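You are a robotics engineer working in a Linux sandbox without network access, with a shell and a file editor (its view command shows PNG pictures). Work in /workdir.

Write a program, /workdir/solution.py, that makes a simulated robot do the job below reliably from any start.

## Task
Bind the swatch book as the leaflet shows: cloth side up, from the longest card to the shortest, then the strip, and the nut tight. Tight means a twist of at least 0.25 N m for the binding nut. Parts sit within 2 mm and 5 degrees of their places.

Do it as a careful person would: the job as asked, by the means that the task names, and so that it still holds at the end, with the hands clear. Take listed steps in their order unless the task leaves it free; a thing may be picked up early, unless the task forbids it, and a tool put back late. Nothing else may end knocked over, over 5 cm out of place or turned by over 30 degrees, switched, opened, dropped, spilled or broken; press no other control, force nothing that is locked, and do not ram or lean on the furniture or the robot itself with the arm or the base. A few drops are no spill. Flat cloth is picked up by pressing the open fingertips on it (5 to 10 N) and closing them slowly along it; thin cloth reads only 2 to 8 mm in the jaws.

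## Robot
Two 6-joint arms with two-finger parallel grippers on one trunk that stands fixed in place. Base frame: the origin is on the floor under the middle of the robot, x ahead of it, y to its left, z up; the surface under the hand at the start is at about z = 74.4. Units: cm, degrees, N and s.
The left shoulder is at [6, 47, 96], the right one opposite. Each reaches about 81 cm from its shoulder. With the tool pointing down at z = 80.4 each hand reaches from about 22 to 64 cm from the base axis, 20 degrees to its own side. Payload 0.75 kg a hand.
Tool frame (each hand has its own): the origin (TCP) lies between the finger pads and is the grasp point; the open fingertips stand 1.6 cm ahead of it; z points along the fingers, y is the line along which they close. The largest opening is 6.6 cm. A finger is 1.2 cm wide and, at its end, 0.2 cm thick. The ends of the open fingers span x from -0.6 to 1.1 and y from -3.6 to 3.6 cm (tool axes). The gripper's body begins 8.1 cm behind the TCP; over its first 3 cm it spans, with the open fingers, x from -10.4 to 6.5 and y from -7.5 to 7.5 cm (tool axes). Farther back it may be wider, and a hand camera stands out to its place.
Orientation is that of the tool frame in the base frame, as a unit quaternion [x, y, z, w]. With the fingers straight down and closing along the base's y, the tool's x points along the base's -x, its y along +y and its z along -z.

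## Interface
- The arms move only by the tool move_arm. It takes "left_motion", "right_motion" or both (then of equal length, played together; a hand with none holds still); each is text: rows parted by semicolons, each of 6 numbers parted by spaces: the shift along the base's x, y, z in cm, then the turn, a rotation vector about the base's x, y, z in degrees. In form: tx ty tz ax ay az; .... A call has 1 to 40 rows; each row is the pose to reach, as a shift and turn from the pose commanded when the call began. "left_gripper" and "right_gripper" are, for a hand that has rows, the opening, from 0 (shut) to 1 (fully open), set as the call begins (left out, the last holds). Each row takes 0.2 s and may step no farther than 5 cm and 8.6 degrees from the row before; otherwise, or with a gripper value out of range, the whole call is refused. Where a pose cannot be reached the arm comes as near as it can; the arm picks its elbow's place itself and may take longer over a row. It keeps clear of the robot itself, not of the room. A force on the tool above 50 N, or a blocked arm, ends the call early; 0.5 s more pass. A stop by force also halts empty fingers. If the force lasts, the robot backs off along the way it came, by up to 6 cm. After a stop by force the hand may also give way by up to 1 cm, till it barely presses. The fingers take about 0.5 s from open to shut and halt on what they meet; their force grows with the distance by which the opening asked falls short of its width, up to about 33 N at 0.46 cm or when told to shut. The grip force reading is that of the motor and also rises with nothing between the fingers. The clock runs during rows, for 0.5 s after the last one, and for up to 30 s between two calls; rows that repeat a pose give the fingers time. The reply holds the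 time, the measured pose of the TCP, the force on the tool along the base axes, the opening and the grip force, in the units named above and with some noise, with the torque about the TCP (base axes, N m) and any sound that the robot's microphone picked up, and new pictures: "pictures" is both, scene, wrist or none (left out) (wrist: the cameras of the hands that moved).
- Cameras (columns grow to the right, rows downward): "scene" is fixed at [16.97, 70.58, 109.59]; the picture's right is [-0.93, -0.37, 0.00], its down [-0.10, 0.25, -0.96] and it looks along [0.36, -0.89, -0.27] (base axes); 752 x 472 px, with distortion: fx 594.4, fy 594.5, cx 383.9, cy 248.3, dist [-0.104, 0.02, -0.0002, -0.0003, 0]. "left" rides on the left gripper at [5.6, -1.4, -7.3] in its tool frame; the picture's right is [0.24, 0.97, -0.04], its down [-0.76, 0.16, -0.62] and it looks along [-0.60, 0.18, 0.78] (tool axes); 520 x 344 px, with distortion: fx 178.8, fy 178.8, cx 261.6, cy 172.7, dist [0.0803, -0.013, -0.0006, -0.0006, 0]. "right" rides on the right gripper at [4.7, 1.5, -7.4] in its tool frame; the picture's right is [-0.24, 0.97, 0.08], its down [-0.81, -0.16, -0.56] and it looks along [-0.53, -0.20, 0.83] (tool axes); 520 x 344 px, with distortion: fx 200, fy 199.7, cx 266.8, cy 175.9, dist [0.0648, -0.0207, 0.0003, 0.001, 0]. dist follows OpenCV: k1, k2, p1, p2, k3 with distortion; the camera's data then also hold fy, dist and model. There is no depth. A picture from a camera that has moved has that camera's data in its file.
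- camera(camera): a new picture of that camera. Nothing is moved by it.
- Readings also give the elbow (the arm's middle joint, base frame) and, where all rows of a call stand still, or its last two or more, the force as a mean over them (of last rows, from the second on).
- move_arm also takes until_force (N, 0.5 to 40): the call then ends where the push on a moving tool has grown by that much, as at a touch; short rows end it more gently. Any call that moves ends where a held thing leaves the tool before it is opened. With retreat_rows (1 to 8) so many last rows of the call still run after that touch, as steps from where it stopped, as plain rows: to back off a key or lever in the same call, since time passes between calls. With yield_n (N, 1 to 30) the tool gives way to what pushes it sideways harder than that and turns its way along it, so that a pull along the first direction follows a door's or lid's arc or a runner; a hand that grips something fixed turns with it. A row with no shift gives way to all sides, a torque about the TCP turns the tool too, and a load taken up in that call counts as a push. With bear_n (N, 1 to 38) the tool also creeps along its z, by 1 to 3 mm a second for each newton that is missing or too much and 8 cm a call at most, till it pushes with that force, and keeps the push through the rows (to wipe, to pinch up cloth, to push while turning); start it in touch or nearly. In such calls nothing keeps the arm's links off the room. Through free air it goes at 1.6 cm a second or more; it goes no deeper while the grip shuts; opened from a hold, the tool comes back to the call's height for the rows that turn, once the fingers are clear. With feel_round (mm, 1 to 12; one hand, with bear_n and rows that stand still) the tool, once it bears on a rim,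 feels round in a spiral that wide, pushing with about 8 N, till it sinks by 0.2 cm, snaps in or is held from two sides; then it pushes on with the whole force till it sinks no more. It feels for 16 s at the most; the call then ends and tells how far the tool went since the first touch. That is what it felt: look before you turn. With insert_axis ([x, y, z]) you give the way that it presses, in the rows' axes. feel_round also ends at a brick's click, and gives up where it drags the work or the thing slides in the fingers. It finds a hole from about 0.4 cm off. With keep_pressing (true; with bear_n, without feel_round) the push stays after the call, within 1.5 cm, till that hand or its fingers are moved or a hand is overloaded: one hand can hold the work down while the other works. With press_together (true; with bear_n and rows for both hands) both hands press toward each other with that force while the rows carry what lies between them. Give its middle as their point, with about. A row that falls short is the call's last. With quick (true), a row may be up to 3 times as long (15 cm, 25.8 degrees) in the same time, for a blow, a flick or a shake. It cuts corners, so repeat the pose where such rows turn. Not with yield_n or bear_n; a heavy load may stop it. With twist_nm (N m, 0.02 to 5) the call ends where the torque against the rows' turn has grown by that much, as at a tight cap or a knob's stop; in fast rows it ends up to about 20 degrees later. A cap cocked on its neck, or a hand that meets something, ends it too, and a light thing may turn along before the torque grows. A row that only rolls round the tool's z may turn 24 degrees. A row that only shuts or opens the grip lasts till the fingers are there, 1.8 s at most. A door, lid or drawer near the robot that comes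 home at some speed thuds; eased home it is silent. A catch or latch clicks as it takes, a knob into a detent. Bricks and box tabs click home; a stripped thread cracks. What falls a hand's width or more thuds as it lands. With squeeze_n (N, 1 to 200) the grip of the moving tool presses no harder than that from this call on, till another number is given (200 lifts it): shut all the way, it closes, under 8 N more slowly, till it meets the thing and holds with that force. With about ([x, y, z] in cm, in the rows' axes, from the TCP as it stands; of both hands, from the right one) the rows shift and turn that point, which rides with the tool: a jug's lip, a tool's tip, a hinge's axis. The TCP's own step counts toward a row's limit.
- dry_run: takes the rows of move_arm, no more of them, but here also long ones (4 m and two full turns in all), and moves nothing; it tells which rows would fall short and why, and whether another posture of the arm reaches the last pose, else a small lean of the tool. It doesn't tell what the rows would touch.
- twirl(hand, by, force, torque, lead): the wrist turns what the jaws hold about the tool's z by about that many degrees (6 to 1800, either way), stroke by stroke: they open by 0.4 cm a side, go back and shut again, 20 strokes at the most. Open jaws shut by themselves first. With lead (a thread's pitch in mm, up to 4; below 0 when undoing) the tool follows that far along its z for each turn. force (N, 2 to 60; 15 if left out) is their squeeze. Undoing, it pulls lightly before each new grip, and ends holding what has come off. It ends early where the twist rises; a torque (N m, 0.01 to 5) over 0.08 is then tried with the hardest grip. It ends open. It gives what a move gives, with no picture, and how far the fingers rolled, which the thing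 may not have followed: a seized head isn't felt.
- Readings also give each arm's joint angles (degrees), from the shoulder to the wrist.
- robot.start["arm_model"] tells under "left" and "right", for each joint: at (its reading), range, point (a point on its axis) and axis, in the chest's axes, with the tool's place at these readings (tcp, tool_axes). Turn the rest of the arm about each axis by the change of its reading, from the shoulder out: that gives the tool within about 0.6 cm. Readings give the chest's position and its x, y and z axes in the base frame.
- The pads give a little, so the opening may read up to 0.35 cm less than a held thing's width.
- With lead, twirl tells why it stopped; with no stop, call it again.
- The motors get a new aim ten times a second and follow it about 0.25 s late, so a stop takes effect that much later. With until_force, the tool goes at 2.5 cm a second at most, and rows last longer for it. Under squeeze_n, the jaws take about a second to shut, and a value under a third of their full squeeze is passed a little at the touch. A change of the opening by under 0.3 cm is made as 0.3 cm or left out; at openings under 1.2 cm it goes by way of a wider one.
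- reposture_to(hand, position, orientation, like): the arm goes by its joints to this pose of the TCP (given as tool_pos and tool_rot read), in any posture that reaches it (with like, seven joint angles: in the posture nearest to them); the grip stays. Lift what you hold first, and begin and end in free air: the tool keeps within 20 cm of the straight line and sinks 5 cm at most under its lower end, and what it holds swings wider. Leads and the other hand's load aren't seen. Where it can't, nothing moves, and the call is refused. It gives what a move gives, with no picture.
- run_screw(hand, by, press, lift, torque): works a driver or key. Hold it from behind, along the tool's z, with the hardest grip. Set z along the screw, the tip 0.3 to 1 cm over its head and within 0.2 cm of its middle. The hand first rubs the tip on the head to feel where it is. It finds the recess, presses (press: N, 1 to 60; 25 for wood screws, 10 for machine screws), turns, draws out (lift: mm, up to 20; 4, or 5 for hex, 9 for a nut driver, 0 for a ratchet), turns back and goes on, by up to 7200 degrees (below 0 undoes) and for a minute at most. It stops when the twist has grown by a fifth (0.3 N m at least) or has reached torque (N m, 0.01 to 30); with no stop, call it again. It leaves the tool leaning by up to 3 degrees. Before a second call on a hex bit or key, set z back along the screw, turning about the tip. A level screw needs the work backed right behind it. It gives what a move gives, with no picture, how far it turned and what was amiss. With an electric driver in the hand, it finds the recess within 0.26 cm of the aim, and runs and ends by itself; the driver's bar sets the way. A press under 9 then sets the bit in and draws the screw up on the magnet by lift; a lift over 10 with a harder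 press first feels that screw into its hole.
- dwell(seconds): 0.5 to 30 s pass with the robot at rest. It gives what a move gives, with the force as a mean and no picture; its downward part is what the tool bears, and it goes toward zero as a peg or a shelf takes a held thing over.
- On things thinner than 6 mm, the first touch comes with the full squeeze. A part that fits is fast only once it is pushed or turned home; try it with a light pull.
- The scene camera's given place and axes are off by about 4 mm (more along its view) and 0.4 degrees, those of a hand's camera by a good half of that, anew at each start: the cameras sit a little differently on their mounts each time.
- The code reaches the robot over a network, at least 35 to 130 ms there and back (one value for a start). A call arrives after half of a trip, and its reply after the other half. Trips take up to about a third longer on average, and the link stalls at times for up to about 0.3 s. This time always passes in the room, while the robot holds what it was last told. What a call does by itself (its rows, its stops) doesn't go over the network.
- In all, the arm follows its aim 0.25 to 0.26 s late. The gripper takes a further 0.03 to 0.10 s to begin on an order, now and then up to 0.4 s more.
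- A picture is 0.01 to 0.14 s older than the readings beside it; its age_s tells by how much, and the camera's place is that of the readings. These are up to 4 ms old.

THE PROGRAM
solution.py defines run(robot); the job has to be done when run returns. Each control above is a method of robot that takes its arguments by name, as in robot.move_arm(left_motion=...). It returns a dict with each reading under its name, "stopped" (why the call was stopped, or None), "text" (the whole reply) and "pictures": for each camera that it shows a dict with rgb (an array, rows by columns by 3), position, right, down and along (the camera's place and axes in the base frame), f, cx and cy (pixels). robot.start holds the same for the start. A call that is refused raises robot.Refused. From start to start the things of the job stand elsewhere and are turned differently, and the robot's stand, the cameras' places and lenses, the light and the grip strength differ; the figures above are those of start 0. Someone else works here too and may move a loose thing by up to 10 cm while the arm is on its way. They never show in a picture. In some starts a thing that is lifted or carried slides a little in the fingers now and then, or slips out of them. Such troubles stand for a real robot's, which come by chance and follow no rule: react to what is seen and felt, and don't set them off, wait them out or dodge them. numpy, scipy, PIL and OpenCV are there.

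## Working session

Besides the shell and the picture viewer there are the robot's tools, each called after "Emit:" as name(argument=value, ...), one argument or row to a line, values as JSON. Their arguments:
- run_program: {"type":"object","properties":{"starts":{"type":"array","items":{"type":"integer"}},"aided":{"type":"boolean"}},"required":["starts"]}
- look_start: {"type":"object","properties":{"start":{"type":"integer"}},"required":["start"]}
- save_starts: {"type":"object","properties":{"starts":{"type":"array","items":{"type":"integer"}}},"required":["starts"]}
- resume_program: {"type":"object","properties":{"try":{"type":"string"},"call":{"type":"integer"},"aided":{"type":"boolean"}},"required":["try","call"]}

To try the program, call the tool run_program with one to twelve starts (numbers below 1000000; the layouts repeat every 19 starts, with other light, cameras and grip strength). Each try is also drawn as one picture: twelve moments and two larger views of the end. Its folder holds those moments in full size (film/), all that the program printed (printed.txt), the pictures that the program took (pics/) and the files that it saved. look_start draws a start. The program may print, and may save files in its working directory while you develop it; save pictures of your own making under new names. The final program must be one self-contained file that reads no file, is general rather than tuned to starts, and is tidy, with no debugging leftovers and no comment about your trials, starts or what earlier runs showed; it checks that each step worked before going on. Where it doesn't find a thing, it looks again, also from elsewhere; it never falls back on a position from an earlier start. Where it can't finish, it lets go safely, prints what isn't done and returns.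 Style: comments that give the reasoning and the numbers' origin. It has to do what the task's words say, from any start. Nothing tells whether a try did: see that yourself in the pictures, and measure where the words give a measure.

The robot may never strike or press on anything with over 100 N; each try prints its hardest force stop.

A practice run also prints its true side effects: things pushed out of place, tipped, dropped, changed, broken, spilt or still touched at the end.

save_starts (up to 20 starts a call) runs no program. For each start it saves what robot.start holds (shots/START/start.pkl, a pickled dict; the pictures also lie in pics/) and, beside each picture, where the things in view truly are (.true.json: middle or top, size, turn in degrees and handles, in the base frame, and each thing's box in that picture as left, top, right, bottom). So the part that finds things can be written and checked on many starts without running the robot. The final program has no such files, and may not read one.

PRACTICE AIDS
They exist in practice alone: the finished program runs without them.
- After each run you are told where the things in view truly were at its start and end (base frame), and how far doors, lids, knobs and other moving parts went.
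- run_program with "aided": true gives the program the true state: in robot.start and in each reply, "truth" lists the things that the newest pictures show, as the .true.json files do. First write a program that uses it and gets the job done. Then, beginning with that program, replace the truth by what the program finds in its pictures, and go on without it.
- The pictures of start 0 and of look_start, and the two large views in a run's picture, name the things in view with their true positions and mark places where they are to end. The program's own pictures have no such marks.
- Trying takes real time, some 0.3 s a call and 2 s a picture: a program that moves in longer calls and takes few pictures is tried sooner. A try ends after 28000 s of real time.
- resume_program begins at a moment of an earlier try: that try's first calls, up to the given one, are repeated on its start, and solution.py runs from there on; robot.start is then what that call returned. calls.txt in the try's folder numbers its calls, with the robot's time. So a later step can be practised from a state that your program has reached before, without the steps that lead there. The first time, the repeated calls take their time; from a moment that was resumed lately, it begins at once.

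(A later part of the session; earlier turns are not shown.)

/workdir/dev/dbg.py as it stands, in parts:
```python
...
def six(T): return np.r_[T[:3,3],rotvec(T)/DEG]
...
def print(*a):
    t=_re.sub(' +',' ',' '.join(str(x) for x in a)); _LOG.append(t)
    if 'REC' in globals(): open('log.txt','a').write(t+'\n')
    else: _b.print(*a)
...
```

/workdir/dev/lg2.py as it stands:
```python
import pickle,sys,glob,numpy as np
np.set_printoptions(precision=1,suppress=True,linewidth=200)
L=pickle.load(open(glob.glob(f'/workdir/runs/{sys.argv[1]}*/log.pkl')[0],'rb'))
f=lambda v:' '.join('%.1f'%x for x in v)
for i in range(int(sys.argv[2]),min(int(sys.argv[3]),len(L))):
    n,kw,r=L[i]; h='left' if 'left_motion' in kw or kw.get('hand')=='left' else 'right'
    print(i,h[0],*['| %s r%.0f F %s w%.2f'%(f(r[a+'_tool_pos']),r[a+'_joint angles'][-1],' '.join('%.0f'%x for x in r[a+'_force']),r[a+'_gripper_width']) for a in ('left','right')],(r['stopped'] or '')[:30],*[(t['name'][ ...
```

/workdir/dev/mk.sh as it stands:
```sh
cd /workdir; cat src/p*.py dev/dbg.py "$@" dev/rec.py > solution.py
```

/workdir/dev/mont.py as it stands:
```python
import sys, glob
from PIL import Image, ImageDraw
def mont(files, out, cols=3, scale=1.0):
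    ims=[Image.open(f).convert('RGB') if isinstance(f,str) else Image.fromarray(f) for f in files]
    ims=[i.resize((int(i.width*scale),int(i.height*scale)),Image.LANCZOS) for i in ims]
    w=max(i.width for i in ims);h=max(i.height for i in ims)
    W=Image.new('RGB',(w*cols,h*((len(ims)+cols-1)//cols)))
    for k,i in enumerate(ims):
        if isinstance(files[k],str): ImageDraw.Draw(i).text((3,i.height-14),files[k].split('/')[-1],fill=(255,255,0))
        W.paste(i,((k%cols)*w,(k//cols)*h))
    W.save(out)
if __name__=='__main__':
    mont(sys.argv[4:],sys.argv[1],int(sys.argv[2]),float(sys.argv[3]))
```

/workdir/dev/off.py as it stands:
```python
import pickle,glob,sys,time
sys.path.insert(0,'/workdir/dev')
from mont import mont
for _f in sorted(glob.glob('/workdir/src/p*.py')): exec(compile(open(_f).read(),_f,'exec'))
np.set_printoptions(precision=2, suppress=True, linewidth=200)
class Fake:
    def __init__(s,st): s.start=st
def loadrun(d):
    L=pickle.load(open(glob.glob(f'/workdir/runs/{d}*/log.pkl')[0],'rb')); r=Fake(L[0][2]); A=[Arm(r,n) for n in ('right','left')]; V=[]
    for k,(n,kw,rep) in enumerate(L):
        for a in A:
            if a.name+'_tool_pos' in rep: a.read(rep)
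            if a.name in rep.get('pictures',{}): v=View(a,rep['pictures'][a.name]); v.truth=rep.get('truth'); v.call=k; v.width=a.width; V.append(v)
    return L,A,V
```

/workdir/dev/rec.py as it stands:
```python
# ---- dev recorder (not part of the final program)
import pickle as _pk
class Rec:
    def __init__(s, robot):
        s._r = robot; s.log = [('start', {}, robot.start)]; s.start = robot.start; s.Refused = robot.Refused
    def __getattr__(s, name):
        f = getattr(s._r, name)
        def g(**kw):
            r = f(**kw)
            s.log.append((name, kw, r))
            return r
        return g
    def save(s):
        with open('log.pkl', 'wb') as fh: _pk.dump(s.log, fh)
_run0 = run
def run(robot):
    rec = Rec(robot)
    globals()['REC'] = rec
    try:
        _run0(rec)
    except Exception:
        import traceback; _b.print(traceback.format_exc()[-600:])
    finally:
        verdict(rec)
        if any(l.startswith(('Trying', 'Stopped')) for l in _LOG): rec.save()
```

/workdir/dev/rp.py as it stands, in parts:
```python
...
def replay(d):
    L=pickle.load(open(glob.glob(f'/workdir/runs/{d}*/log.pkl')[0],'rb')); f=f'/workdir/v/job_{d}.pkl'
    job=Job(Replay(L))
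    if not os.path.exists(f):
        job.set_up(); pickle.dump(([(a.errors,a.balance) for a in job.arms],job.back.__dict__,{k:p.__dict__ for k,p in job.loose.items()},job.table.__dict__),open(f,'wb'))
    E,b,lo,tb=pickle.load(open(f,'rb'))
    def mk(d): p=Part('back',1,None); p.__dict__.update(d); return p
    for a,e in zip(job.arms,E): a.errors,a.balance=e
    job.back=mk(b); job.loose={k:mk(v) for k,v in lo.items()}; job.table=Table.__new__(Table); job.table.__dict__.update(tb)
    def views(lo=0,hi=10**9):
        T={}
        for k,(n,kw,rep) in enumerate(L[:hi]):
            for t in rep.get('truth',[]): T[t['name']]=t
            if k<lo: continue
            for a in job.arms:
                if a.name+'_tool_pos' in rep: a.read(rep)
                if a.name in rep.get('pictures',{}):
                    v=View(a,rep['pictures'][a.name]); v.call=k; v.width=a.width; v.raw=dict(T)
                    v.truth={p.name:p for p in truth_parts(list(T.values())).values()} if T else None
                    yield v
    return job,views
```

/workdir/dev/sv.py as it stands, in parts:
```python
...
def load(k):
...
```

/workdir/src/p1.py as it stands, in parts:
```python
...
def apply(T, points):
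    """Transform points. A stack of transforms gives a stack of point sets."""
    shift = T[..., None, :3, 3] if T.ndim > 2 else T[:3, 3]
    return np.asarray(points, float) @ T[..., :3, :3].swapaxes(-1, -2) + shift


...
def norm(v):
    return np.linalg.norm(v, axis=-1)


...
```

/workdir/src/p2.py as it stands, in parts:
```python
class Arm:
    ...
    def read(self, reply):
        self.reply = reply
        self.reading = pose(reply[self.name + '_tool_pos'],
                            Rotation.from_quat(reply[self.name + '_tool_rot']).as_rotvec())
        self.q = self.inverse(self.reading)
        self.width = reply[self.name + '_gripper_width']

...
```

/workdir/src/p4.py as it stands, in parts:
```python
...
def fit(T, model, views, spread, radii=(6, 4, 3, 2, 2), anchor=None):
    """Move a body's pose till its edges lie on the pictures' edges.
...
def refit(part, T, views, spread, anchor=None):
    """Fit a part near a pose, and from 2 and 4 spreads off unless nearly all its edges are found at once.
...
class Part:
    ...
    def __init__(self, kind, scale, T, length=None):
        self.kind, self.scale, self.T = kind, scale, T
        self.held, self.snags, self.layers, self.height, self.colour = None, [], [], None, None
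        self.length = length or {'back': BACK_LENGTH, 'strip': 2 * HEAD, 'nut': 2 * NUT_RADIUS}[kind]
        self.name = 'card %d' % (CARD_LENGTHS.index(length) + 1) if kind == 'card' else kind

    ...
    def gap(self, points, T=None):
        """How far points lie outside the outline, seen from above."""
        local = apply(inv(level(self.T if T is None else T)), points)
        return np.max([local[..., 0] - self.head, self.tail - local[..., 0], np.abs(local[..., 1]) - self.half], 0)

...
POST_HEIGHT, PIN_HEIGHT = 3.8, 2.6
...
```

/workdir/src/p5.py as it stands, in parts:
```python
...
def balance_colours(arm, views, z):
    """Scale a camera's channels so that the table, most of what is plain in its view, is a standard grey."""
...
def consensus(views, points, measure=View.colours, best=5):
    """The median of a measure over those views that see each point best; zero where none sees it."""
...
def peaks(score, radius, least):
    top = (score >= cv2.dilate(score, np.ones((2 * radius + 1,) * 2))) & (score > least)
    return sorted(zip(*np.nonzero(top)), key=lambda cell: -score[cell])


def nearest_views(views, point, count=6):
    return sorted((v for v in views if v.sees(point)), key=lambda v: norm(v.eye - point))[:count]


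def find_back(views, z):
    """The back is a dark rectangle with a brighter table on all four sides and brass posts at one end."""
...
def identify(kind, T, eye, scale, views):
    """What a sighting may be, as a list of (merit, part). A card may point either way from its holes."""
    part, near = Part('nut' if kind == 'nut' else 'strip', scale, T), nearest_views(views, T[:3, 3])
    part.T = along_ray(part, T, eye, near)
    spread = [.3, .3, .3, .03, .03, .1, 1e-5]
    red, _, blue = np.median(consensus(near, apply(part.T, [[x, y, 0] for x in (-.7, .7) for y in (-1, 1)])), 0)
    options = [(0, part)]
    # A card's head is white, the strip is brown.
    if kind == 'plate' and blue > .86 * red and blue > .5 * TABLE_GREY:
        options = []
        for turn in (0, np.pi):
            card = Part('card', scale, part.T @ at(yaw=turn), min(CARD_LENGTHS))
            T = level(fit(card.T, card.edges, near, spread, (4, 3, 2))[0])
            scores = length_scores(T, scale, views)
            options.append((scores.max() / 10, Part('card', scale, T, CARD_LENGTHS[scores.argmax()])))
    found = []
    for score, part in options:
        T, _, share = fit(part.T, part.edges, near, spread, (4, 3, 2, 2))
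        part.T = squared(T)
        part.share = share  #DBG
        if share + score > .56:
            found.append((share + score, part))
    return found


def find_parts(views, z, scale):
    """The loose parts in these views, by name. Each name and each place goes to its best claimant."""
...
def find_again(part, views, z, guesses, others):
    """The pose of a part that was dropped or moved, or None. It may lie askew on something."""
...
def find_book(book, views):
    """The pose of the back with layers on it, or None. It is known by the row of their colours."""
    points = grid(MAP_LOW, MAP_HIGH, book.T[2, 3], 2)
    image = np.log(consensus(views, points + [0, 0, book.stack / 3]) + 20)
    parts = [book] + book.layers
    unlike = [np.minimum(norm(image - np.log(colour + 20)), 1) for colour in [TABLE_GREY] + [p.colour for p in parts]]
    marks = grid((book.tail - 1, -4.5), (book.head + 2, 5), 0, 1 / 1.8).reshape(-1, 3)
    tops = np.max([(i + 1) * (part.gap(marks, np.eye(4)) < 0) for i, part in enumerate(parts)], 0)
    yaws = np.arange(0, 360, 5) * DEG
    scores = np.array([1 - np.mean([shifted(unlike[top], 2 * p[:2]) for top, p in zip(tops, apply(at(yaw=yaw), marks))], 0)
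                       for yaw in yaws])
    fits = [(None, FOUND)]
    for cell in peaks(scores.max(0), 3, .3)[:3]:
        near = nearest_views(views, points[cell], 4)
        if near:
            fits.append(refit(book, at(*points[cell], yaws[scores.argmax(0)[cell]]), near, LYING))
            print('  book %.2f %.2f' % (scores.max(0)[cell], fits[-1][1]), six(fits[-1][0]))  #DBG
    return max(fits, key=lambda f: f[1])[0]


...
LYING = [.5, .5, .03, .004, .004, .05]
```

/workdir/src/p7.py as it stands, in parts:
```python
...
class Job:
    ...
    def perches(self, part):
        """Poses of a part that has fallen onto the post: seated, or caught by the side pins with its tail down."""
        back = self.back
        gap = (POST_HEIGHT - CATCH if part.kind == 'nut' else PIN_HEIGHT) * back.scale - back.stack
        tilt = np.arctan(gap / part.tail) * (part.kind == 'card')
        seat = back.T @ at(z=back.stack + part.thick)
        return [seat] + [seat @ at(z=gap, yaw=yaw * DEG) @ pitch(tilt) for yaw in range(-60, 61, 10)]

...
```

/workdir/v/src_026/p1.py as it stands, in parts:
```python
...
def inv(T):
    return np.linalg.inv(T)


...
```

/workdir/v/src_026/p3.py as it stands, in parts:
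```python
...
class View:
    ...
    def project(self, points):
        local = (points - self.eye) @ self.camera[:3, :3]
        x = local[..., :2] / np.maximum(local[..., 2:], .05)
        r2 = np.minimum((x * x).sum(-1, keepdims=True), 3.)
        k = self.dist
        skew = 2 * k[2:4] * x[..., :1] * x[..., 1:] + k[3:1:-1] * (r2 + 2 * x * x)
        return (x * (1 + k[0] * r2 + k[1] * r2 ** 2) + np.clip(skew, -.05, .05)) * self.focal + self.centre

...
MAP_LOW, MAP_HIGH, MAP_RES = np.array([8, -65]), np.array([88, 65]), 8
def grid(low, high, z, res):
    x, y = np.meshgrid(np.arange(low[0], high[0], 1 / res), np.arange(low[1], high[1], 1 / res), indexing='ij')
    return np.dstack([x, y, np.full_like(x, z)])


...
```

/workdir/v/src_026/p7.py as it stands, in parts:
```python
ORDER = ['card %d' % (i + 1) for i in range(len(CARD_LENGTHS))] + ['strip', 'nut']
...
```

```bash
cd /workdir/dev && cat > t_find.py <<'EOF'
from sv import *
for k in range(int(sys.argv[1]),19,2):
    A,V,T,P=load(k); z=np.median(P[:,2]); t0=time.time()
    for a in A: balance_colours(a,[v for v in V if v.arm is a],z-2)
    back=find_back(V,z-1.5); parts=find_parts(V,z,back.scale); parts['back']=back; back.merit=0
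    print(k,[round(float(parts[t.name].merit),2) if t.name in parts and norm(parts[t.name].T[:3,3]-t.T[:3,3])<.9 and (t.kind not in('card','back') or parts[t.name].T[:3,0]@t.T[:3,0]>.99) else t.name+' WRONG' for t in T.values()],'%.0fs'%(time.time()-t0))
EOF
export OMP_NUM_THREADS=1 OPENBLAS_NUM_THREADS=1; (python t_find.py 0 > /tmp/o0 2>&1 & python t_find.py 1 > /tmp/o1 2>&1; wait); cat /tmp/o0 /tmp/o1 | grep -v "^back" | sort -n
```

```text
0 [0.0, 1.16, 1.0, 1.06, 1.08, 1.1, 1.25, 0.88, 0.89] 10s
1 [0.0, 1.11, 0.9, 1.01, 1.09, 0.98, 1.28, 0.92, 0.69] 18s
2 [0.0, 1.02, 0.97, 1.08, 1.13, 0.95, 1.11, 0.88, 0.8] 11s
3 [0.0, 1.08, 0.79, 1.09, 1.07, 0.87, 1.2, 0.85, 0.81] 11s
4 [0.0, 0.99, 0.97, 1.08, 1.1, 0.98, 1.17, 0.9, 0.94] 16s
5 [0.0, 1.01, 1.09, 1.14, 1.09, 0.95, 1.23, 0.94, 0.88] 13s
6 [0.0, 0.97, 0.9, 0.98, 0.99, 1.14, 1.17, 0.95, 0.91] 13s
7 [0.0, 0.97, 0.89, 0.99, 1.06, 0.66, 1.17, 0.81, 0.76] 12s
8 [0.0, 1.14, 1.03, 1.05, 1.1, 0.98, 1.25, 0.97, 0.86] 12s
9 [0.0, 1.15, 0.94, 1.09, 1.13, 1.15, 1.21, 0.93, 0.82] 20s
10 [0.0, 1.02, 0.93, 0.97, 1.08, 0.87, 1.16, 0.92, 0.79] 11s
11 [0.0, 1.15, 1.0, 1.08, 1.13, 1.05, 1.22, 0.89, 0.88] 31s
12 [0.0, 1.05, 0.7, 0.83, 1.02, 0.87, 1.18, 0.89, 0.83] 11s
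13 [0.0, 0.89, 0.88, 0.79, 0.98, 0.85, 1.19, 0.93, 0.93] 12s
14 [0.0, 0.91, 0.82, 1.06, 0.98, 0.99, 1.1, 0.93, 0.88] 12s
15 [0.0, 0.99, 0.88, 1.1, 1.13, 0.69, 1.2, 0.91, 0.87] 15s
16 [0.0, 1.06, 0.87, 1.1, 1.12, 0.99, 1.25, 0.86, 0.82] 18s
17 [0.0, 1.15, 0.97, 0.92, 1.18, 0.85, 1.27, 0.86, 0.87] 13s
18 [0.0, 1.02, 0.92, 0.97, 1.02, 1.01, 1.19, 0.95, 0.89] 10s
```

```bash
cd /workdir/dev && rm -f ../v/job_*.pkl && cat > b4.py <<'EOF'
from rp import *
os.chdir('/workdir/v')
for run,cases in (('026_start0',[(306,'card 5',4),(330,'card 5',4),(558,'back',8),(558,'nut',7)]),('026_start3',[(200,'back',2),(200,'card 2',1),(308,'card 3',2),(200,'card 3',2),(659,'back',8)]),('026_start7',[(668,'back',8),(668,'strip',6)]))[int(sys.argv[1])::2]:
    job,views=replay(run); b=job.back
    for call,name,n in cases:
        V=[v for v in views(call,call+45) if v.width>6][:4]; T=V[-1].truth; b.layers=[]
        for k in ORDER[:n]:
            p=job.loose[k]; p.height=p.thick+((POST_HEIGHT-CATCH)*b.scale if k=='nut' else b.stack); b.layers.append(p)
        b.T=T['back'].T.copy(); b.T[2,3]=job.table.z+b.thick; t0=time.time()
        if name=='back': P=find_book(b,V); p=b; p.share=0
        else:
            p=job.loose[name]; P=find_again(p,V,job.table.z+1.5,job.perches(p),[job.loose[k].T for k in ORDER[n:] if k!=name])
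        print(run,call,name,P is not None and six(inv(T[name].T)@P),'%.2f %.1fs'%(p.share,time.time()-t0))
EOF
export OMP_NUM_THREADS=1 OPENBLAS_NUM_THREADS=1; (python b4.py 0 > /tmp/o0 2>&1 & python b4.py 1 > /tmp/o1 2>&1; wait); cat /tmp/o0 /tmp/o1 | grep -v "^back"
```

```text
026_start0 306 card 5 [-0.07  0.12 -0.29  0.    0.    0.38] 0.97 1.5s
026_start0 330 card 5 [-0.1   0.12 -0.32  0.    0.    0.11] 0.97 1.7s
Traceback (most recent call last):
  File "/workdir/dev/b4.py", line 10, in <module>
    if name=='back': P=find_book(b,V); p=b; p.share=0
                       ~~~~~~~~~^^^^^
  File "/workdir/src/p5.py", line 220, in find_book
    print('  book %.2f %.2f' % (scores.max(0)[cell], fits[-1][1]), six(fits[-1][0]))  #DBG
                                                                   ^^^
NameError: name 'six' is not defined
Traceback (most recent call last):
  File "/workdir/dev/b4.py", line 10, in <module>
    if name=='back': P=find_book(b,V); p=b; p.share=0
                       ~~~~~~~~~^^^^^
  File "/workdir/src/p5.py", line 220, in find_book
    print('  book %.2f %.2f' % (scores.max(0)[cell], fits[-1][1]), six(fits[-1][0]))  #DBG
                                                                   ^^^
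NameError: name 'six' is not defined
```

```bash
cd /workdir/dev && echo "exec(open('/workdir/dev/dbg.py').read())" >> off.py && sed -i "/dbg.py/d" rp.py sv.py && export OMP_NUM_THREADS=1 OPENBLAS_NUM_THREADS=1; (python b4.py 0 > /tmp/o0 2>&1 & python b4.py 1 > /tmp/o1 2>&1; wait); cat /tmp/o0 /tmp/o1 | grep -v "^back"
cat > b5.py <<'EOF'
from sv import *
ims=[]
for k,name in ((7,'purple'),(15,'purple'),(12,'cream'),(13,'red'),(3,'cream'),(1,'nut')):
    A,V,T,P=load(k); z=np.median(P[:,2])
    for a in A: balance_colours(a,[v for v in V if v.arm is a],z-2)
    p=T[name]; N=nearest_views(V,p.T[:3,3]); p.T,sh=refit(p,p.T,N,[.3,.3,.3,.01,.01,.03])
    print(k,name,'%.2f'%sh,[(round(float(fit(p.T,p.edges,[v],LYING+[1e-5],(3,2,2))[2]),2),int(norm(v.eye-p.T[:3,3]))) for v in N])
    for v in N[:2]:
        c=np.clip(v.project(apply(p.T,[p.tail/2,0,0])).astype(int),(70,55),(450,289)); ims.append(cv2.resize(v.rgb[c[1]-55:c[1]+55,c[0]-70:c[0]+70],None,fx=2.5,fy=2.5,interpolation=cv2.INTER_CUBIC))
mont(ims,'/workdir/v/a.png',4)
EOF
python b5.py
```

```text
026_start0 306 card 5 [-0.07  0.12 -0.29  0.    0.    0.38] 0.97 1.6s
026_start0 330 card 5 [-0.1   0.12 -0.32  0.    0.    0.11] 0.97 1.9s
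  book 0.65 0.81 [ 40.17  -0.63  74.65   0.41  -0.15 164.79]
  book 0.61 0.15 [63.28 41.04 74.6  -0.06  0.06 25.11]
  book 0.61 0.06 [  42.89   24.76   74.6     0.21    0.1  -140.74]
026_start0 558 back [-0.05 -0.03 -0.19 -0.07 -0.3  -0.21] 0.00 3.2s
026_start0 558 nut [ -0.03   0.    -0.15   0.     0.   -26.94] 0.90 0.8s
  book 0.57 0.23 [ 82.54 -11.96  73.97   0.13   0.27 -29.11]
  book 0.57 0.13 [80.9  -8.19 73.95 -0.02 -0.01  4.82]
  book 0.57 0.73 [ 29.47  -0.5   74.01   0.1    0.69 116.4 ]
026_start7 668 back [-0.06 -0.35  0.14  0.53  0.23  0.4 ] 0.00 5.8s
026_start7 668 strip [-0.   -0.25  0.18  0.    0.   -0.27] 0.60 2.2s
  book 0.86 0.73 [  35.86   -0.32   73.55   -0.04   -0.3  -143.51]
  book 0.79 0.53 [48.02  8.68 73.5  -0.24  0.17 36.48]
  book 0.74 0.24 [  73.66  -12.89   73.47   -0.17   -0.08 -107.63]
026_start3 200 back [-0.18  0.08  0.12  0.21 -0.1   0.49] 0.00 2.3s
026_start3 200 card 2 [-0.2  -0.05  0.24  0.    0.    0.5 ] 0.65 3.0s
026_start3 308 card 3 [-0.09 -0.24 -0.21  0.    0.   -0.59] 0.87 2.4s
026_start3 200 card 3 False 0.08 3.0s
  book 0.66 0.82 [  36.09   -4.71   73.52    0.34   -0.02 -175.98]
  book 0.57 0.38 [51.22 -3.66 73.52 -0.09  0.19  3.9 ]
  book 0.57 0.17 [ 54.98  -7.11  73.52  -0.69   0.01 176.06]
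026_start3 659 back [-0.15 -0.01  0.09  0.02  0.22  0.02] 0.00 4.8s
7 purple 0.67 [(0.67, 30), (0.73, 30), (0.67, 32), (0.97, 45), (0.56, 46), (0.54, 47)]
15 purple 0.68 [(0.8, 27), (0.8, 27), (0.67, 30), (0.68, 31), (0.63, 40), (0.47, 44)]
12 cream 0.65 [(0.67, 21), (0.67, 22), (0.64, 26), (0.62, 28), (0.65, 31), (0.67, 32)]
13 red 0.67 [(0.75, 22), (0.86, 23), (0.71, 27), (0.82, 28), (0.85, 36), (0.94, 38)]
3 cream 0.68 [(0.67, 23), (0.7, 26), (0.67, 28), (0.68, 30), (0.68, 32), (0.77, 35)]
1 nut 0.67 [(0.67, 20), (0.81, 23), (0.67, 24), (0.75, 27), (0.72, 33), (0.71, 35)]
```

View /workdir/v/a.png

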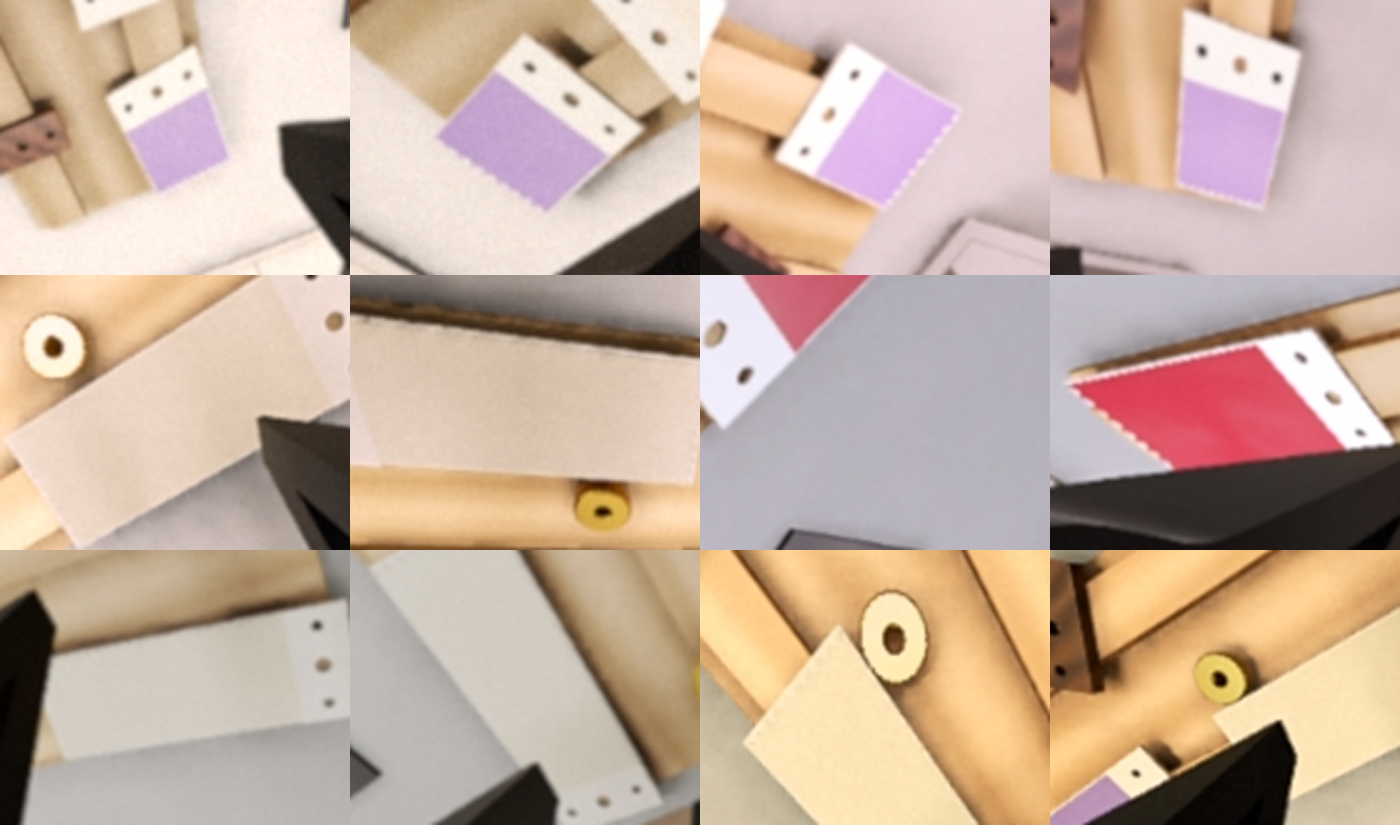

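```bash
cd /workdir && python - <<'EOF'
s=open('src/p5.py').read()
i=s.index("    points = grid(MAP_LOW, MAP_HIGH, book.T[2, 3], 2)"); j=s.index("    yaws = np.arange(0, 360, 5)")
s=s[:i]+'''    points, parts = grid(MAP_LOW, MAP_HIGH, book.T[2, 3], 2), [book] + book.layers
    unlike = []
    for part in parts:
        ratio = np.log((consensus(views, points + [0, 0, part.height]) + 20) / (part.colour + 20))
        # Shadows change the brightness more than the hue.
        unlike.append(np.minimum(2 * norm(ratio - .7 * ratio.mean(-1, keepdims=True)), 1))
    marks = np.array([[x, y, 0] for x in np.arange(book.tail + .6, book.head) for y in (-2, 0, 2)])
    tops = np.max([i * (part.gap(marks, np.eye(4)) < 0) for i, part in enumerate(parts)], 0)
'''+s[j:]
s=s.replace("peaks(scores.max(0), 3, .3)[:3]","peaks(scores.max(0), 3, .2)[:5]").replace("if share + score > .56:","if share + score > .5:")
open('src/p5.py','w').write(s)
s=open('src/p4.py').read()
s=s.replace("= None, [], [], None, None","= None, [], [], 0., None")
open('src/p4.py','w').write(s)
EOF
cd dev; sed -i 's/b.layers=\[\]/b.layers=[]; b.height=0/' b4.py; export OMP_NUM_THREADS=1 OPENBLAS_NUM_THREADS=1; (python b4.py 0 > /tmp/o0 2>&1 & python b4.py 1 > /tmp/o1 2>&1; wait); cat /tmp/o0 /tmp/o1 | grep -v "^back" | cut -c1-80
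```

```text
026_start0 306 card 5 [-0.07  0.12 -0.29  0.    0.    0.38] 0.97 1.8s
026_start0 330 card 5 [-0.1   0.12 -0.32  0.    0.    0.11] 0.97 1.8s
  book 0.62 0.79 [ 40.15  -0.62  74.65   0.32  -0.14 164.77]
  book 0.48 0.17 [78.3  55.2  74.59  0.    0.01 47.11]
  book 0.45 0.17 [73.4   7.63 74.59 -0.04  0.01 50.08]
  book 0.43 0.15 [36.23  1.44 74.6  -0.13  0.09 91.73]
  book 0.42 0.16 [46.61 -2.22 74.59 -0.02  0.   24.27]
026_start0 558 back [-0.02 -0.03 -0.19 -0.07 -0.23 -0.23] 0.00 6.0s
026_start0 558 nut [ -0.03   0.    -0.15   0.     0.   -26.94] 0.90 0.9s
  book 0.67 0.73 [ 29.47  -0.5   74.01   0.1    0.65 116.53]
  book 0.45 0.08 [ 76.57  46.55  73.94  -0.     0.   -14.96]
  book 0.43 0.15 [67.78 49.38 73.93  0.02 -0.03  8.37]
  book 0.43 0.17 [77.3  49.38 73.93  0.08 -0.18 37.33]
  book 0.42 0.12 [ 79.9   -7.69  73.94  -0.04   0.05 -11.06]
026_start7 668 back [-0.06 -0.35  0.14  0.5   0.22  0.53] 0.00 6.3s
026_start7 668 strip [-0.   -0.25  0.18  0.    0.   -0.27] 0.60 2.2s
  book 0.80 0.73 [  35.86   -0.32   73.55   -0.04   -0.31 -143.52]
  book 0.75 0.21 [  70.1   -11.08   73.49    0.14    0.06 -141.69]
  book 0.74 0.27 [75.93  0.65 73.5   0.11 -0.02 81.  ]
  book 0.74 0.22 [  73.1   -11.88   73.49    0.07    0.04 -107.77]
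  book 0.74 0.17 [ 72.94  -5.63  73.48   0.3   -0.09 134.37]
026_start3 200 back [-0.18  0.08  0.12  0.21 -0.1   0.48] 0.00 4.1s
026_start3 200 card 2 [-0.2  -0.05  0.24  0.    0.    0.5 ] 0.65 3.3s
026_start3 308 card 3 [-0.09 -0.24 -0.21  0.    0.   -0.59] 0.87 2.8s
026_start3 200 card 3 False 0.08 3.2s
  book 0.61 0.82 [  36.09   -4.71   73.52    0.34   -0.04 -175.97]
  book 0.42 0.08 [ 58.7  -53.91  73.49   0.     0.01 -54.46]
  book 0.41 0.14 [ 79.95   1.24  73.49   0.01   0.03 -19.56]
  book 0.41 0.11 [ 53.77 -55.62  73.49   0.01  -0.01 -85.51]
  book 0.41 0.03 [ 66.69 -52.01  73.49   0.    -0.   -35.52]
026_start3 659 back [-0.15 -0.01  0.09  0.03  0.22  0.03] 0.00 4.7s
```

```bash
cd /workdir && python - <<'EOF'
s=open('src/p5.py').read()
s=s.replace("peaks(scores.max(0), 3, .2)[:5]","peaks(scores.max(0) * (norm(points - book.T[:3, 3]) < 20), 3, .2)[:5]")
open('src/p5.py','w').write(s)
EOF
sh dev/mk.sh; python -m pyflakes solution.py 2>&1 | head
cat > dev/sum.sh <<'EOF'
# sum.sh RUN : one-line-per-part digest
for d in /workdir/runs/$1*; do echo "== $(basename $d)"; awk '
/ leg /{printf "\n%s %s %s", $1,$2,$3; if($1=="card")printf " %s",$4; lo=1}
/^ (track|hand|inspect)/{v=($1=="hand")?$(NF-1):$NF; if(v<.62) printf " {%s %s}",($1=="track"?$2:$1),v}
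/^ hidden/{printf " H"} /^ peck/{printf " p"} /^ pull/{printf " pull"} /^ down/{if($3>.4)printf " STUCK"}
/^ seat/{gsub(/[][]/,""); printf " z%s",$4} /^hold/{printf "\nhold %s",$2} /^ press/{printf " pr"} /^ settled/{printf "S"} /^ twists/{printf "."; t2=t1; t1=$0}
/^ nut over/{printf "\n%s\n%s\n%s",t2,t1,$0} /^(Trying|search|Stopped)/{printf "\n  !%s",substr($0,1,90)} /^call/{printf " @%s",$2} END{print ""}' $d/log.txt | sed 's/ leg//' | awk 'BEGIN{ORS=""} /^(card|strip|nut|back|hold)/{print " | " $0; next} NF{print "\n" $0} END{print "\n"}'; done
EOF
```

```text
python3.13: No module named pyflakes
```

Emit:
run_program(
  starts=[2,4],
  aided=true,
)

```text
start 2: the program ran to its end; ended at 938 s after 629 calls; force stops 0; side effects: none; picture: runs/027_start2/film.png
truly, at the start (base frame, cm): swatch book back middle [47.7, 6.1, 75.8], turned -104.0 degrees; green satin swatch middle [47.1, 30.4, 75.6], turned 86.0 degrees; cream cotton swatch middle [34.3, -0.5, 75.6], turned -118.0 degrees; red satin swatch middle [48.5, 21.4, 75.6], turned -94.0 degrees; grey wool swatch middle [33.6, 22.6, 75.6], turned -91.0 degrees; purple lining swatch middle [48.6, -5.8, 75.6], turned 53.0 degrees; black crepe swatch middle [32.5, 31.9, 75.6], turned 94.0 degrees; binding strip middle [39.7, -11.6, 75.9], turned 0.0 degrees; binding nut middle [52.0, -18.3, 74.5], turned 145.0 degrees; card rest middle [38.4, -7.3, 74.6], turned -110.0 degrees; card rest middle [41.6, 26.6, 74.6], turned -94.0 degrees; orange tray middle [36.4, -32.8, 75.1], turned -84.0 degrees; jar lid middle [44.6, 47.4, 75.0], turned -113.0 degrees; puffer bulb middle [54.4, 44.6, 76.8], turned -69.0 degrees; chalk jar middle [48.8, 52.7, 76.3], turned -89.0 degrees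; leaflet middle [73.5, -5.2, 87.8], turned -103.0 degrees
truly, at the end (base frame, cm): swatch book back middle [37.2, 9.2, 75.8], turned 66.0 degrees; green satin swatch middle [36.9, 9.4, 74.4], turned 67.0 degrees; cream cotton swatch middle [36.0, 9.8, 74.7], turned 67.0 degrees; red satin swatch middle [35.1, 10.1, 75.0], turned 66.0 degrees; grey wool swatch middle [34.1, 10.5, 75.3], turned 66.0 degrees; purple lining swatch middle [33.3, 10.9, 75.6], turned 66.0 degrees; black crepe swatch middle [32.3, 11.3, 75.9], turned 66.0 degrees; binding strip middle [30.6, 12.0, 76.4], turned 66.0 degrees; binding nut middle [30.7, 12.1, 77.5], turned -1.0 degrees; tension nut middle [23.2, -46.4, 74.5], turned -94.0 degrees; orange tray middle [36.4, -32.8, 75.1], turned -84.0 degrees; card rest middle [41.6, 26.6, 74.6], turned -94.0 degrees; jar lid middle [44.6, 47.4, 75.0], turned -113.0 degrees; nozzle slider middle [37.4, 56.3, 75.2], turned -57.0 degrees; bobbin winder middle [37.5, -56.5, 78.7], turned -48.0 degrees; chalk jar middle [48.8, 52.7, 76.3], turned -89.0 degrees
VERDICT ok ['the back is not where it was'] ['The swatch book is bound.']

start 4: the program ran to its end; ended at 1948 s after 1221 calls; force stops 0; side effects: none; picture: runs/027_start4/film.png
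truly, at the start (base frame, cm): swatch book back middle [46.1, -11.9, 76.0], turned -108.0 degrees; green satin swatch middle [59.6, 2.5, 75.8], turned 73.0 degrees; cream cotton swatch middle [40.0, -20.3, 75.8], turned -107.0 degrees; red satin swatch middle [58.9, -7.4, 75.8], turned -108.0 degrees; grey wool swatch middle [44.2, -2.5, 75.8], turned -109.0 degrees; purple lining swatch middle [55.5, -23.9, 75.8], turned 85.0 degrees; black crepe swatch middle [44.9, 7.0, 75.8], turned 64.0 degrees; binding strip middle [51.9, -31.3, 76.1], turned 173.0 degrees; binding nut middle [42.4, -41.7, 74.7], turned 174.0 degrees; card rest middle [45.5, -26.3, 74.8], turned -104.0 degrees; orange tray middle [41.3, -52.2, 75.3], turned -84.0 degrees; card rest middle [53.5, -0.5, 74.8], turned -108.0 degrees
truly, at the end (base frame, cm): swatch book back middle [30.6, 5.9, 76.0], turned 141.0 degrees; green satin swatch middle [30.4, 5.7, 74.6], turned 141.0 degrees; cream cotton swatch middle [29.8, 4.9, 74.9], turned 141.0 degrees; red satin swatch middle [29.2, 4.2, 75.2], turned 140.0 degrees; grey wool swatch middle [28.6, 3.5, 75.5], turned 140.0 degrees; purple lining swatch middle [28.0, 2.7, 75.7], turned 140.0 degrees; black crepe swatch middle [27.4, 2.0, 76.0], turned 140.0 degrees; binding strip middle [26.2, 0.6, 76.5], turned -39.0 degrees; binding nut middle [26.2, 0.5, 77.6], turned -77.0 degrees; nozzle slider middle [45.4, 33.8, 75.3], turned -142.0 degrees; card rest middle [45.5, -26.4, 74.8], turned -104.0 degrees; orange tray middle [41.3, -52.2, 75.3], turned -84.0 degrees; chalk jar middle [49.3, 26.4, 76.4], turned -57.0 degrees; tension nut middle [26.3, -66.5, 74.7], turned -47.0 degrees; jar lid middle [54.6, 22.5, 75.2], turned -52.0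 degrees; puffer bulb middle [59.3, 31.6, 76.8], turned -106.0 degrees
VERDICT ok ['the card 1 did not go onto the post', 'stopped in row 6 (left hand): the held thing l', 'the back is not where it was', 'the back is not where it was', 'the back is not where it was'] ['Stopped, because the back could not be dealt with. Not done: tightening.']
```

```bash
cd /workdir && sh dev/sum.sh 027
```

```text
== 027_start2
 | back 1.4 | card 1 0.0 p z0.12 | card 2 0.4 {hand 0.49} {hand 0.56} p {hand 0.60} H z0.12 | card 3 0.0 {hand 0.53} {hand 0.58} p H z0.09 | card 4 0.0 {back 0.59} p z0.13 | card 5 1.5 {back 0.49} p {back 0.56} p {hand 0.58} {back 0.50} {hand 0.60} {back 0.43}
  !Trying again: the back is not where it was @244 {hand 0.60}
  !search back None [ 30.23 11.85 74.29 0.06 0.3 157.74]
  !search card 5 None [ 52.39 11.02 74.2 -0. -0. -173.97] | card 5 1.0 p p z0.03 | card 6 0.0 p z0.12 | strip 1.1 p z0.13 | nut 6.9 {hand 0.61} | nut 0.0 {hand 0.61} p p pull z0.87 | hold 0.0 prS........ {back 0.58}..S........S....
 twists [0.15 0.22 0.25 0.28 0.37 0.41] 0.13 2.28
 twists [0.39 0.5 ] 0.13 2.28
 nut over strip 0.01
== 027_start4
 | back 0.0 | card 1 1.4 {card 0.61} {hand 0.50} {hand 0.53} p {hand 0.51} p {hand 0.52} p {hand 0.52} p {hand 0.52} p {hand 0.52} p
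  !Trying again: the card 1 did not go onto the post @138 {hand 0.53}
  !search card 1 None [ 35.15 10.9 74.32 -0. -0. -131.44] | card 1 0.0 p p z0.06 | card 2 0.0 p z0.08 | card 3 51.2 | card 3 0.0 {hand 0.59} p p z0.07 | card 4 1.0 p z0.08 | card 5 0.0 p z0.08 | card 6 0.0
  !Trying again: stopped in row 6 (left hand): the held thing left the tool; the commanded po @397
  !search card 6 None [ 43.43 8.09 75.95 0. 0. 154.75] | card 6 0.0 p z0.02 | strip 0.0 p z0.11 | nut 0.0 p pull z0.54 | hold 0.0 prS. {back 0.15}
  !Trying again: the back is not where it was @539
  !search back None [33.26 0.79 74.49 -0.13 0.02 5.87] | hold 0.0 prS. {back 0.20}
  !Trying again: the back is not where it was @591
  !search back None [ 33.57 0.87 74.44 0.12 -0.2 -22.26] | hold 0.0 prS. {back 0.13}
  !Trying again: the back is not where it was @640
  !search back None [ 33.69 1.04 74.44 0.04 -0.45 -93.88] | hold 0.0 pr prS..S.......S.....
  !Trying again: stopped in row 2 (right hand): the held thing left the tool; the commanded p @805
  !search back None [ 32.15 0.81 74.43 0.09 -0.37 -99.94] | hold 0.0 pr prS.S. {back 0.61}S
  !Trying again: stopped in row 2 (right hand): the held thing left the tool; the commanded p @871
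  !search back None [ 29.11 2.87 74.44 -0.06 -0.38 -116.88] | hold 0.0 pr prS
  !Trying again: stopped in row 2 (right hand): the held thing left the tool; the commanded p @914
  !search back None [ 30.21 1.1 74.46 0.04 -0.31 -111.08] | hold 0.0 prS
  !Trying again: stopped in row 1 (right hand): the held thing left the tool; the commanded p @957
  !search back None [ 29.12 2.19 74.45 -0.03 -0.26 -118.55] | hold 0.0 prS.S
  !Trying again: stopped in row 4 (right hand): the held thing left the tool; the commanded p @1010
  !search back None [ 27.14 1.86 74.44 -0.06 -0.17 -125.41] | hold 0.0 prS
  !Trying again: stopped in row 2 (right hand): the held thing left the tool; the commanded p @1054
  !search back None [ 28.47 -0.42 74.46 -0.04 -0.35 -116.58] | hold 0.0 prS
  !Trying again: stopped in row 4 (right hand): the held thing left the tool; the commanded p @1093
  !search back None [ 27.05 -0.22 74.45 -0.05 -0.22 -122.03] | hold 0.0 prS..S.S
  !Trying again: stopped in row 4 (right hand): the held thing left the tool; the commanded p @1175
  !search back None [ 27.53 -1.76 74.44 -0.04 -0.25 -118.22] | hold 0.0 prS
  !Trying again: stopped in row 2 (right hand): the held thing left the tool; the commanded p @1218
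  !Stopped, because the back could not be dealt with. Not done: tightening.
```

```bash
cd /workdir && ls -la --time-style=full-iso runs/027*/printed.txt | cut -c30-; awk '/^hold/{f=1} f' runs/027_start4/log.txt | grep -E "^(hold| press| twists| settled|Trying)" | cut -c1-110; python dev/lg2.py 027_start4 510 533 'binding nut' back
```

```text
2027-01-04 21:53:48.948479441 +0000 runs/027_start2/printed.txt
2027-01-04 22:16:05.684535822 +0000 runs/027_start4/printed.txt
hold 0.0 [-14.29 2.53 1.48 -17.26 -29.9 -58.27]
 press -0.4 [ 0.21 -0.14 5.19] [1.9, 1.7, 2.8]
 settled [-0.17 0.01 -0.04]
 twists [ 0. -0.03 0.06 0.01] 0.09 2.25
Trying again: the back is not where it was
hold 0.0 [-14.29 2.53 1.48 -17.26 -29.9 -58.27]
 press -0.4 [0.4 0.09 7.8 ] [-0.9, 2.0, 5.2]
 settled [-0.09 -0.1 0.5 ]
 twists [ 0.04 0.04 0.03 -0.01] 0.12 2.25
Trying again: the back is not where it was
hold 0.0 [-14.29 2.53 1.48 -17.26 -29.9 -58.27]
 press -0.4 [-1.24 -0.08 5.89] [0.3, -1.0, 3.6]
 settled [ 0.05 -0.09 0.13]
 twists [ 0. 0.01 0.01 -0.02] 0.13 2.25
Trying again: the back is not where it was
hold 0.0 [-14.29 2.53 1.48 -17.26 -29.9 -58.27]
 press -0.4 [ 0.16 -0.15 0.5 ] [-6.9, 7.5, 16.6]
 press -0.7 [ 0.18 -0.17 0.79] [3.1, -0.1, 18.5]
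 settled [ 0.02 -0.02 0.07]
 twists [ 0. -0. -0.02 0.03] 0.12 2.21
 twists [ 0.08 0.03 -0. -0.01] 0.12 2.21
 settled [ 0.02 -0.03 0.06]
 twists [ 0.04 0.02 0.04 -0.01] 0.12 2.21
 twists [ 0.01 -0. 0.05 0.03] 0.12 2.21
 twists [ 0.03 0.01 -0.02 0.02] 0.12 2.23
 twists [ 0.02 -0.04 0.01 0. ] 0.12 2.21
 twists [ 0.04 0.02 -0. -0. ] 0.12 2.21
 twists [-0.01 -0.03 0.03 0.01] 0.12 2.23
 twists [ 0.02 -0.06 0.01 0.07] 0.12 2.23
 settled [-0.11 -0.01 0.17]
 twists [ 0.05 -0.03 0.07 0.04] 0.12 2.25
 twists [-0.02 0. 0.06 0.01] 0.12 2.23
 twists [-0.02 -0.01 0. 0.01] 0.12 2.27
 twists [ 0.04 0.02 -0. -0.01] 0.12 2.27
 twists [0.03 0.06 0.03 0.12] 0.12 2.27
Trying again: stopped in row 2 (right hand): the held thing left the tool; the commanded pose is now the measu
hold 0.0 [-14.29 2.53 1.48 -17.26 -29.9 -58.27]
 press -0.4 [ 0.1 -0.16 0.54] [-7.8, 8.0, 12.5]
 press -0.7 [ 0.12 -0.19 0.82] [-7.5, 7.2, 15.5]
 settled [ 0.03 0.02 -0.01]
 twists [0.09 0.27 0.12 0.29 0.23 0.02] 0.12 2.12
 settled [0.05 0.02 0.12]
 twists [0.05 0.1 0.1 0.25] 0.12 2.18
 settled [-0.03 0.02 -0.04]
Trying again: stopped in row 2 (right hand): the held thing left the tool; the commanded pose is now the measu
hold 0.0 [-14.29 2.53 1.48 -17.26 -29.9 -58.27]
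 press -0.4 [ 0.03 -0.02 0.55] [-10.0, 8.2, 12.5]
 press -0.7 [ 0.12 -0.14 0.83] [-10.1, 8.2, 15.9]
 settled [-0.14 0.05 -0.03]
Trying again: stopped in row 2 (right hand): the held thing left the tool; the commanded pose is now the measu
hold 0.0 [-14.29 2.53 1.48 -17.26 -29.9 -58.27]
 press -0.4 [ 0.14 -0.03 0.57] [-9.1, 8.6, 10.4]
 settled [-0.11 0.07 0.06]
Trying again: stopped in row 1 (right hand): the held thing left the tool; the commanded pose is now the measu
hold 0.0 [-14.29 2.53 1.48 -17.26 -29.9 -58.27]
 press -0.4 [ 0.09 -0.05 0.57] [-9.2, 9.6, 12.6]
 settled [0.13 0.06 0.02]
 twists [ 0.29 0.12 0.18 0.03 0.14 -0.12] 0.12 2.02
 settled [ 0.26 -0.05 -0.13]
Trying again: stopped in row 4 (right hand): the held thing left the tool; the commanded pose is now the measu
hold 0.0 [-14.29 2.53 1.48 -17.26 -29.9 -58.27]
 press -0.4 [ 0.05 -0.07 0.57] [-10.7, 10.0, 11.2]
 settled [-0.19 0.03 0.04]
Trying again: stopped in row 2 (right hand): the held thing left the tool; the commanded pose is now the measu
hold 0.0 [-14.29 2.53 1.48 -17.26 -29.9 -58.27]
 press -0.4 [-0.14 0.26 0.57] [-2.5, 5.5, 13.5]
 settled [-0.01 0. -0.04]
Trying again: stopped in row 4 (right hand): the held thing left the tool; the commanded pose is now the measu
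hold 0.0 [-14.29 2.53 1.48 -17.26 -29.9 -58.27]
 press -0.4 [ 0.18 -0.13 0.59] [-6.5, 6.9, 9.5]
 settled [-0.14 0.09 0.01]
 twists [0.3 0.32 0.14 0.3 0.29 0.14 0.2 0.29 0.15 0.18] 0.12 2.21
 twists [0.2 0.29 0.21 0.06 0.16 0.33 0.12 0.15] 0.12 2.21
 settled [ 0.02 -0.04 -0.03]
 twists [0.1 0.47 0.47] 0.12 1.87
 settled [ 0.08 -0.06 0.08]
Trying again: stopped in row 4 (right hand): the held thing left the tool; the commanded pose is now the measu
hold 0.0 [-14.29 2.53 1.48 -17.26 -29.9 -58.27]
 press -0.4 [ 0.2 -0.07 0.56] [-10.8, 11.1, 12.0]
 settled [ 0.02 0.09 -0.06]
Trying again: stopped in row 2 (right hand): the held thing left the tool; the commanded pose is now the measu
510 r | 23.6 34.1 96.2 r34 F 4 -4 1 w6.13 | 31.2 -14.6 80.8 r-83 F 2 2 4 w0.00 
511 r | 23.6 34.1 96.2 r34 F 5 -4 2 w6.13 | 31.1 -14.6 80.7 r-84 F 0 -0 2 w0.00 
512 r | 23.6 34.1 96.2 r34 F 4 -4 0 w6.13 | 31.1 -14.8 80.7 r-84 F 0 2 7 w0.00 
513 r | 23.6 34.1 96.2 r34 F 5 -4 1 w6.13 | 31.1 -14.7 80.7 r-85 F 1 -1 4 w0.00 
514 r | 23.6 34.1 96.2 r34 F 5 -4 1 w6.13 | 31.3 -14.6 80.7 r-86 F 2 2 3 w0.00 
515 l | 23.6 34.3 96.3 r165 F 2 -2 -1 w6.13 | 31.3 -14.6 80.7 r-86 F 2 2 4 w0.00 
516 l | 32.7 17.9 94.8 r165 F -6 7 -2 w3.74 | 31.3 -14.6 80.7 r-86 F 2 1 4 w0.00 
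517 l | 33.2 0.9 83.9 r164 F -7 12 1 w3.74 | 31.3 -14.6 80.7 r-86 F 1 1 4 w0.00 
518 l | 33.4 0.9 82.2 r165 F -0 -2 3 w3.74 | 31.3 -14.6 80.7 r-86 F 2 1 4 w0.00 
519 l | 33.4 0.9 82.2 r165 F -0 -1 3 w3.74 | 31.3 -14.6 80.7 r-86 F 2 1 4 w0.00  ('back', '33.0 -6.4 76.0', -2.0, 0) (' nut', '33.3 0.6 78.1', -99.0, 0)
520 l | 33.4 1.1 79.8 r165 F 0 -1 3 w3.74 | 31.3 -14.6 80.7 r-86 F 1 0 4 w0.00 
521 l | 33.3 1.1 79.8 r165 F -1 2 0 w3.74 | 31.3 -14.6 80.7 r-86 F 0 1 3 w0.00 
522 l | 33.4 1.1 79.7 r165 F 5 -6 -0 w2.25 | 31.3 -14.6 80.7 r-86 F 1 1 4 w0.00 
523 l | 33.4 1.1 79.7 r135 F 0 -2 1 w2.25 | 31.3 -14.6 80.7 r-86 F 1 1 4 w0.00 
524 l | 33.4 1.0 79.7 r105 F 1 -2 -0 w2.25 | 31.3 -14.6 80.7 r-86 F 1 2 3 w0.00 
525 l | 33.4 1.0 79.7 r75 F 4 -6 -0 w2.25 | 31.3 -14.6 80.7 r-86 F 1 1 4 w0.00 
526 l | 33.3 1.1 79.7 r45 F -0 -2 0 w2.25 | 31.3 -14.6 80.7 r-86 F 1 1 4 w0.00 
527 l | 33.3 1.1 79.7 r45 F -2 2 0 w3.65 | 31.3 -14.6 80.7 r-86 F 1 1 4 w0.00 
528 l | 33.4 1.0 79.7 r164 F 4 -7 -0 w3.65 | 31.3 -14.6 80.7 r-86 F 1 2 3 w0.00 
529 l | 33.4 1.0 79.7 r164 F 4 -4 -1 w3.65 | 31.3 -14.6 80.7 r-86 F 1 0 4 w0.00  ('back', '26.0 0.2 76.0', -84.0, 0) (' nut', '32.9 0.8 78.1', 142.0, 0)
530 l | 33.4 1.0 79.7 r164 F 4 -6 -2 w3.65 | 31.3 -14.6 80.7 r-86 F 1 2 4 w0.00 
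531 l | 33.4 1.1 83.6 r164 F 0 -0 -6 w3.65 | 31.3 -14.6 80.7 r-86 F 1 2 4 w0.00 
532 l | 34.1 11.9 91.9 r121 F 7 -10 -0 w3.65 | 31.3 -14.6 80.7 r-86 F 2 2 3 w0.00 
```

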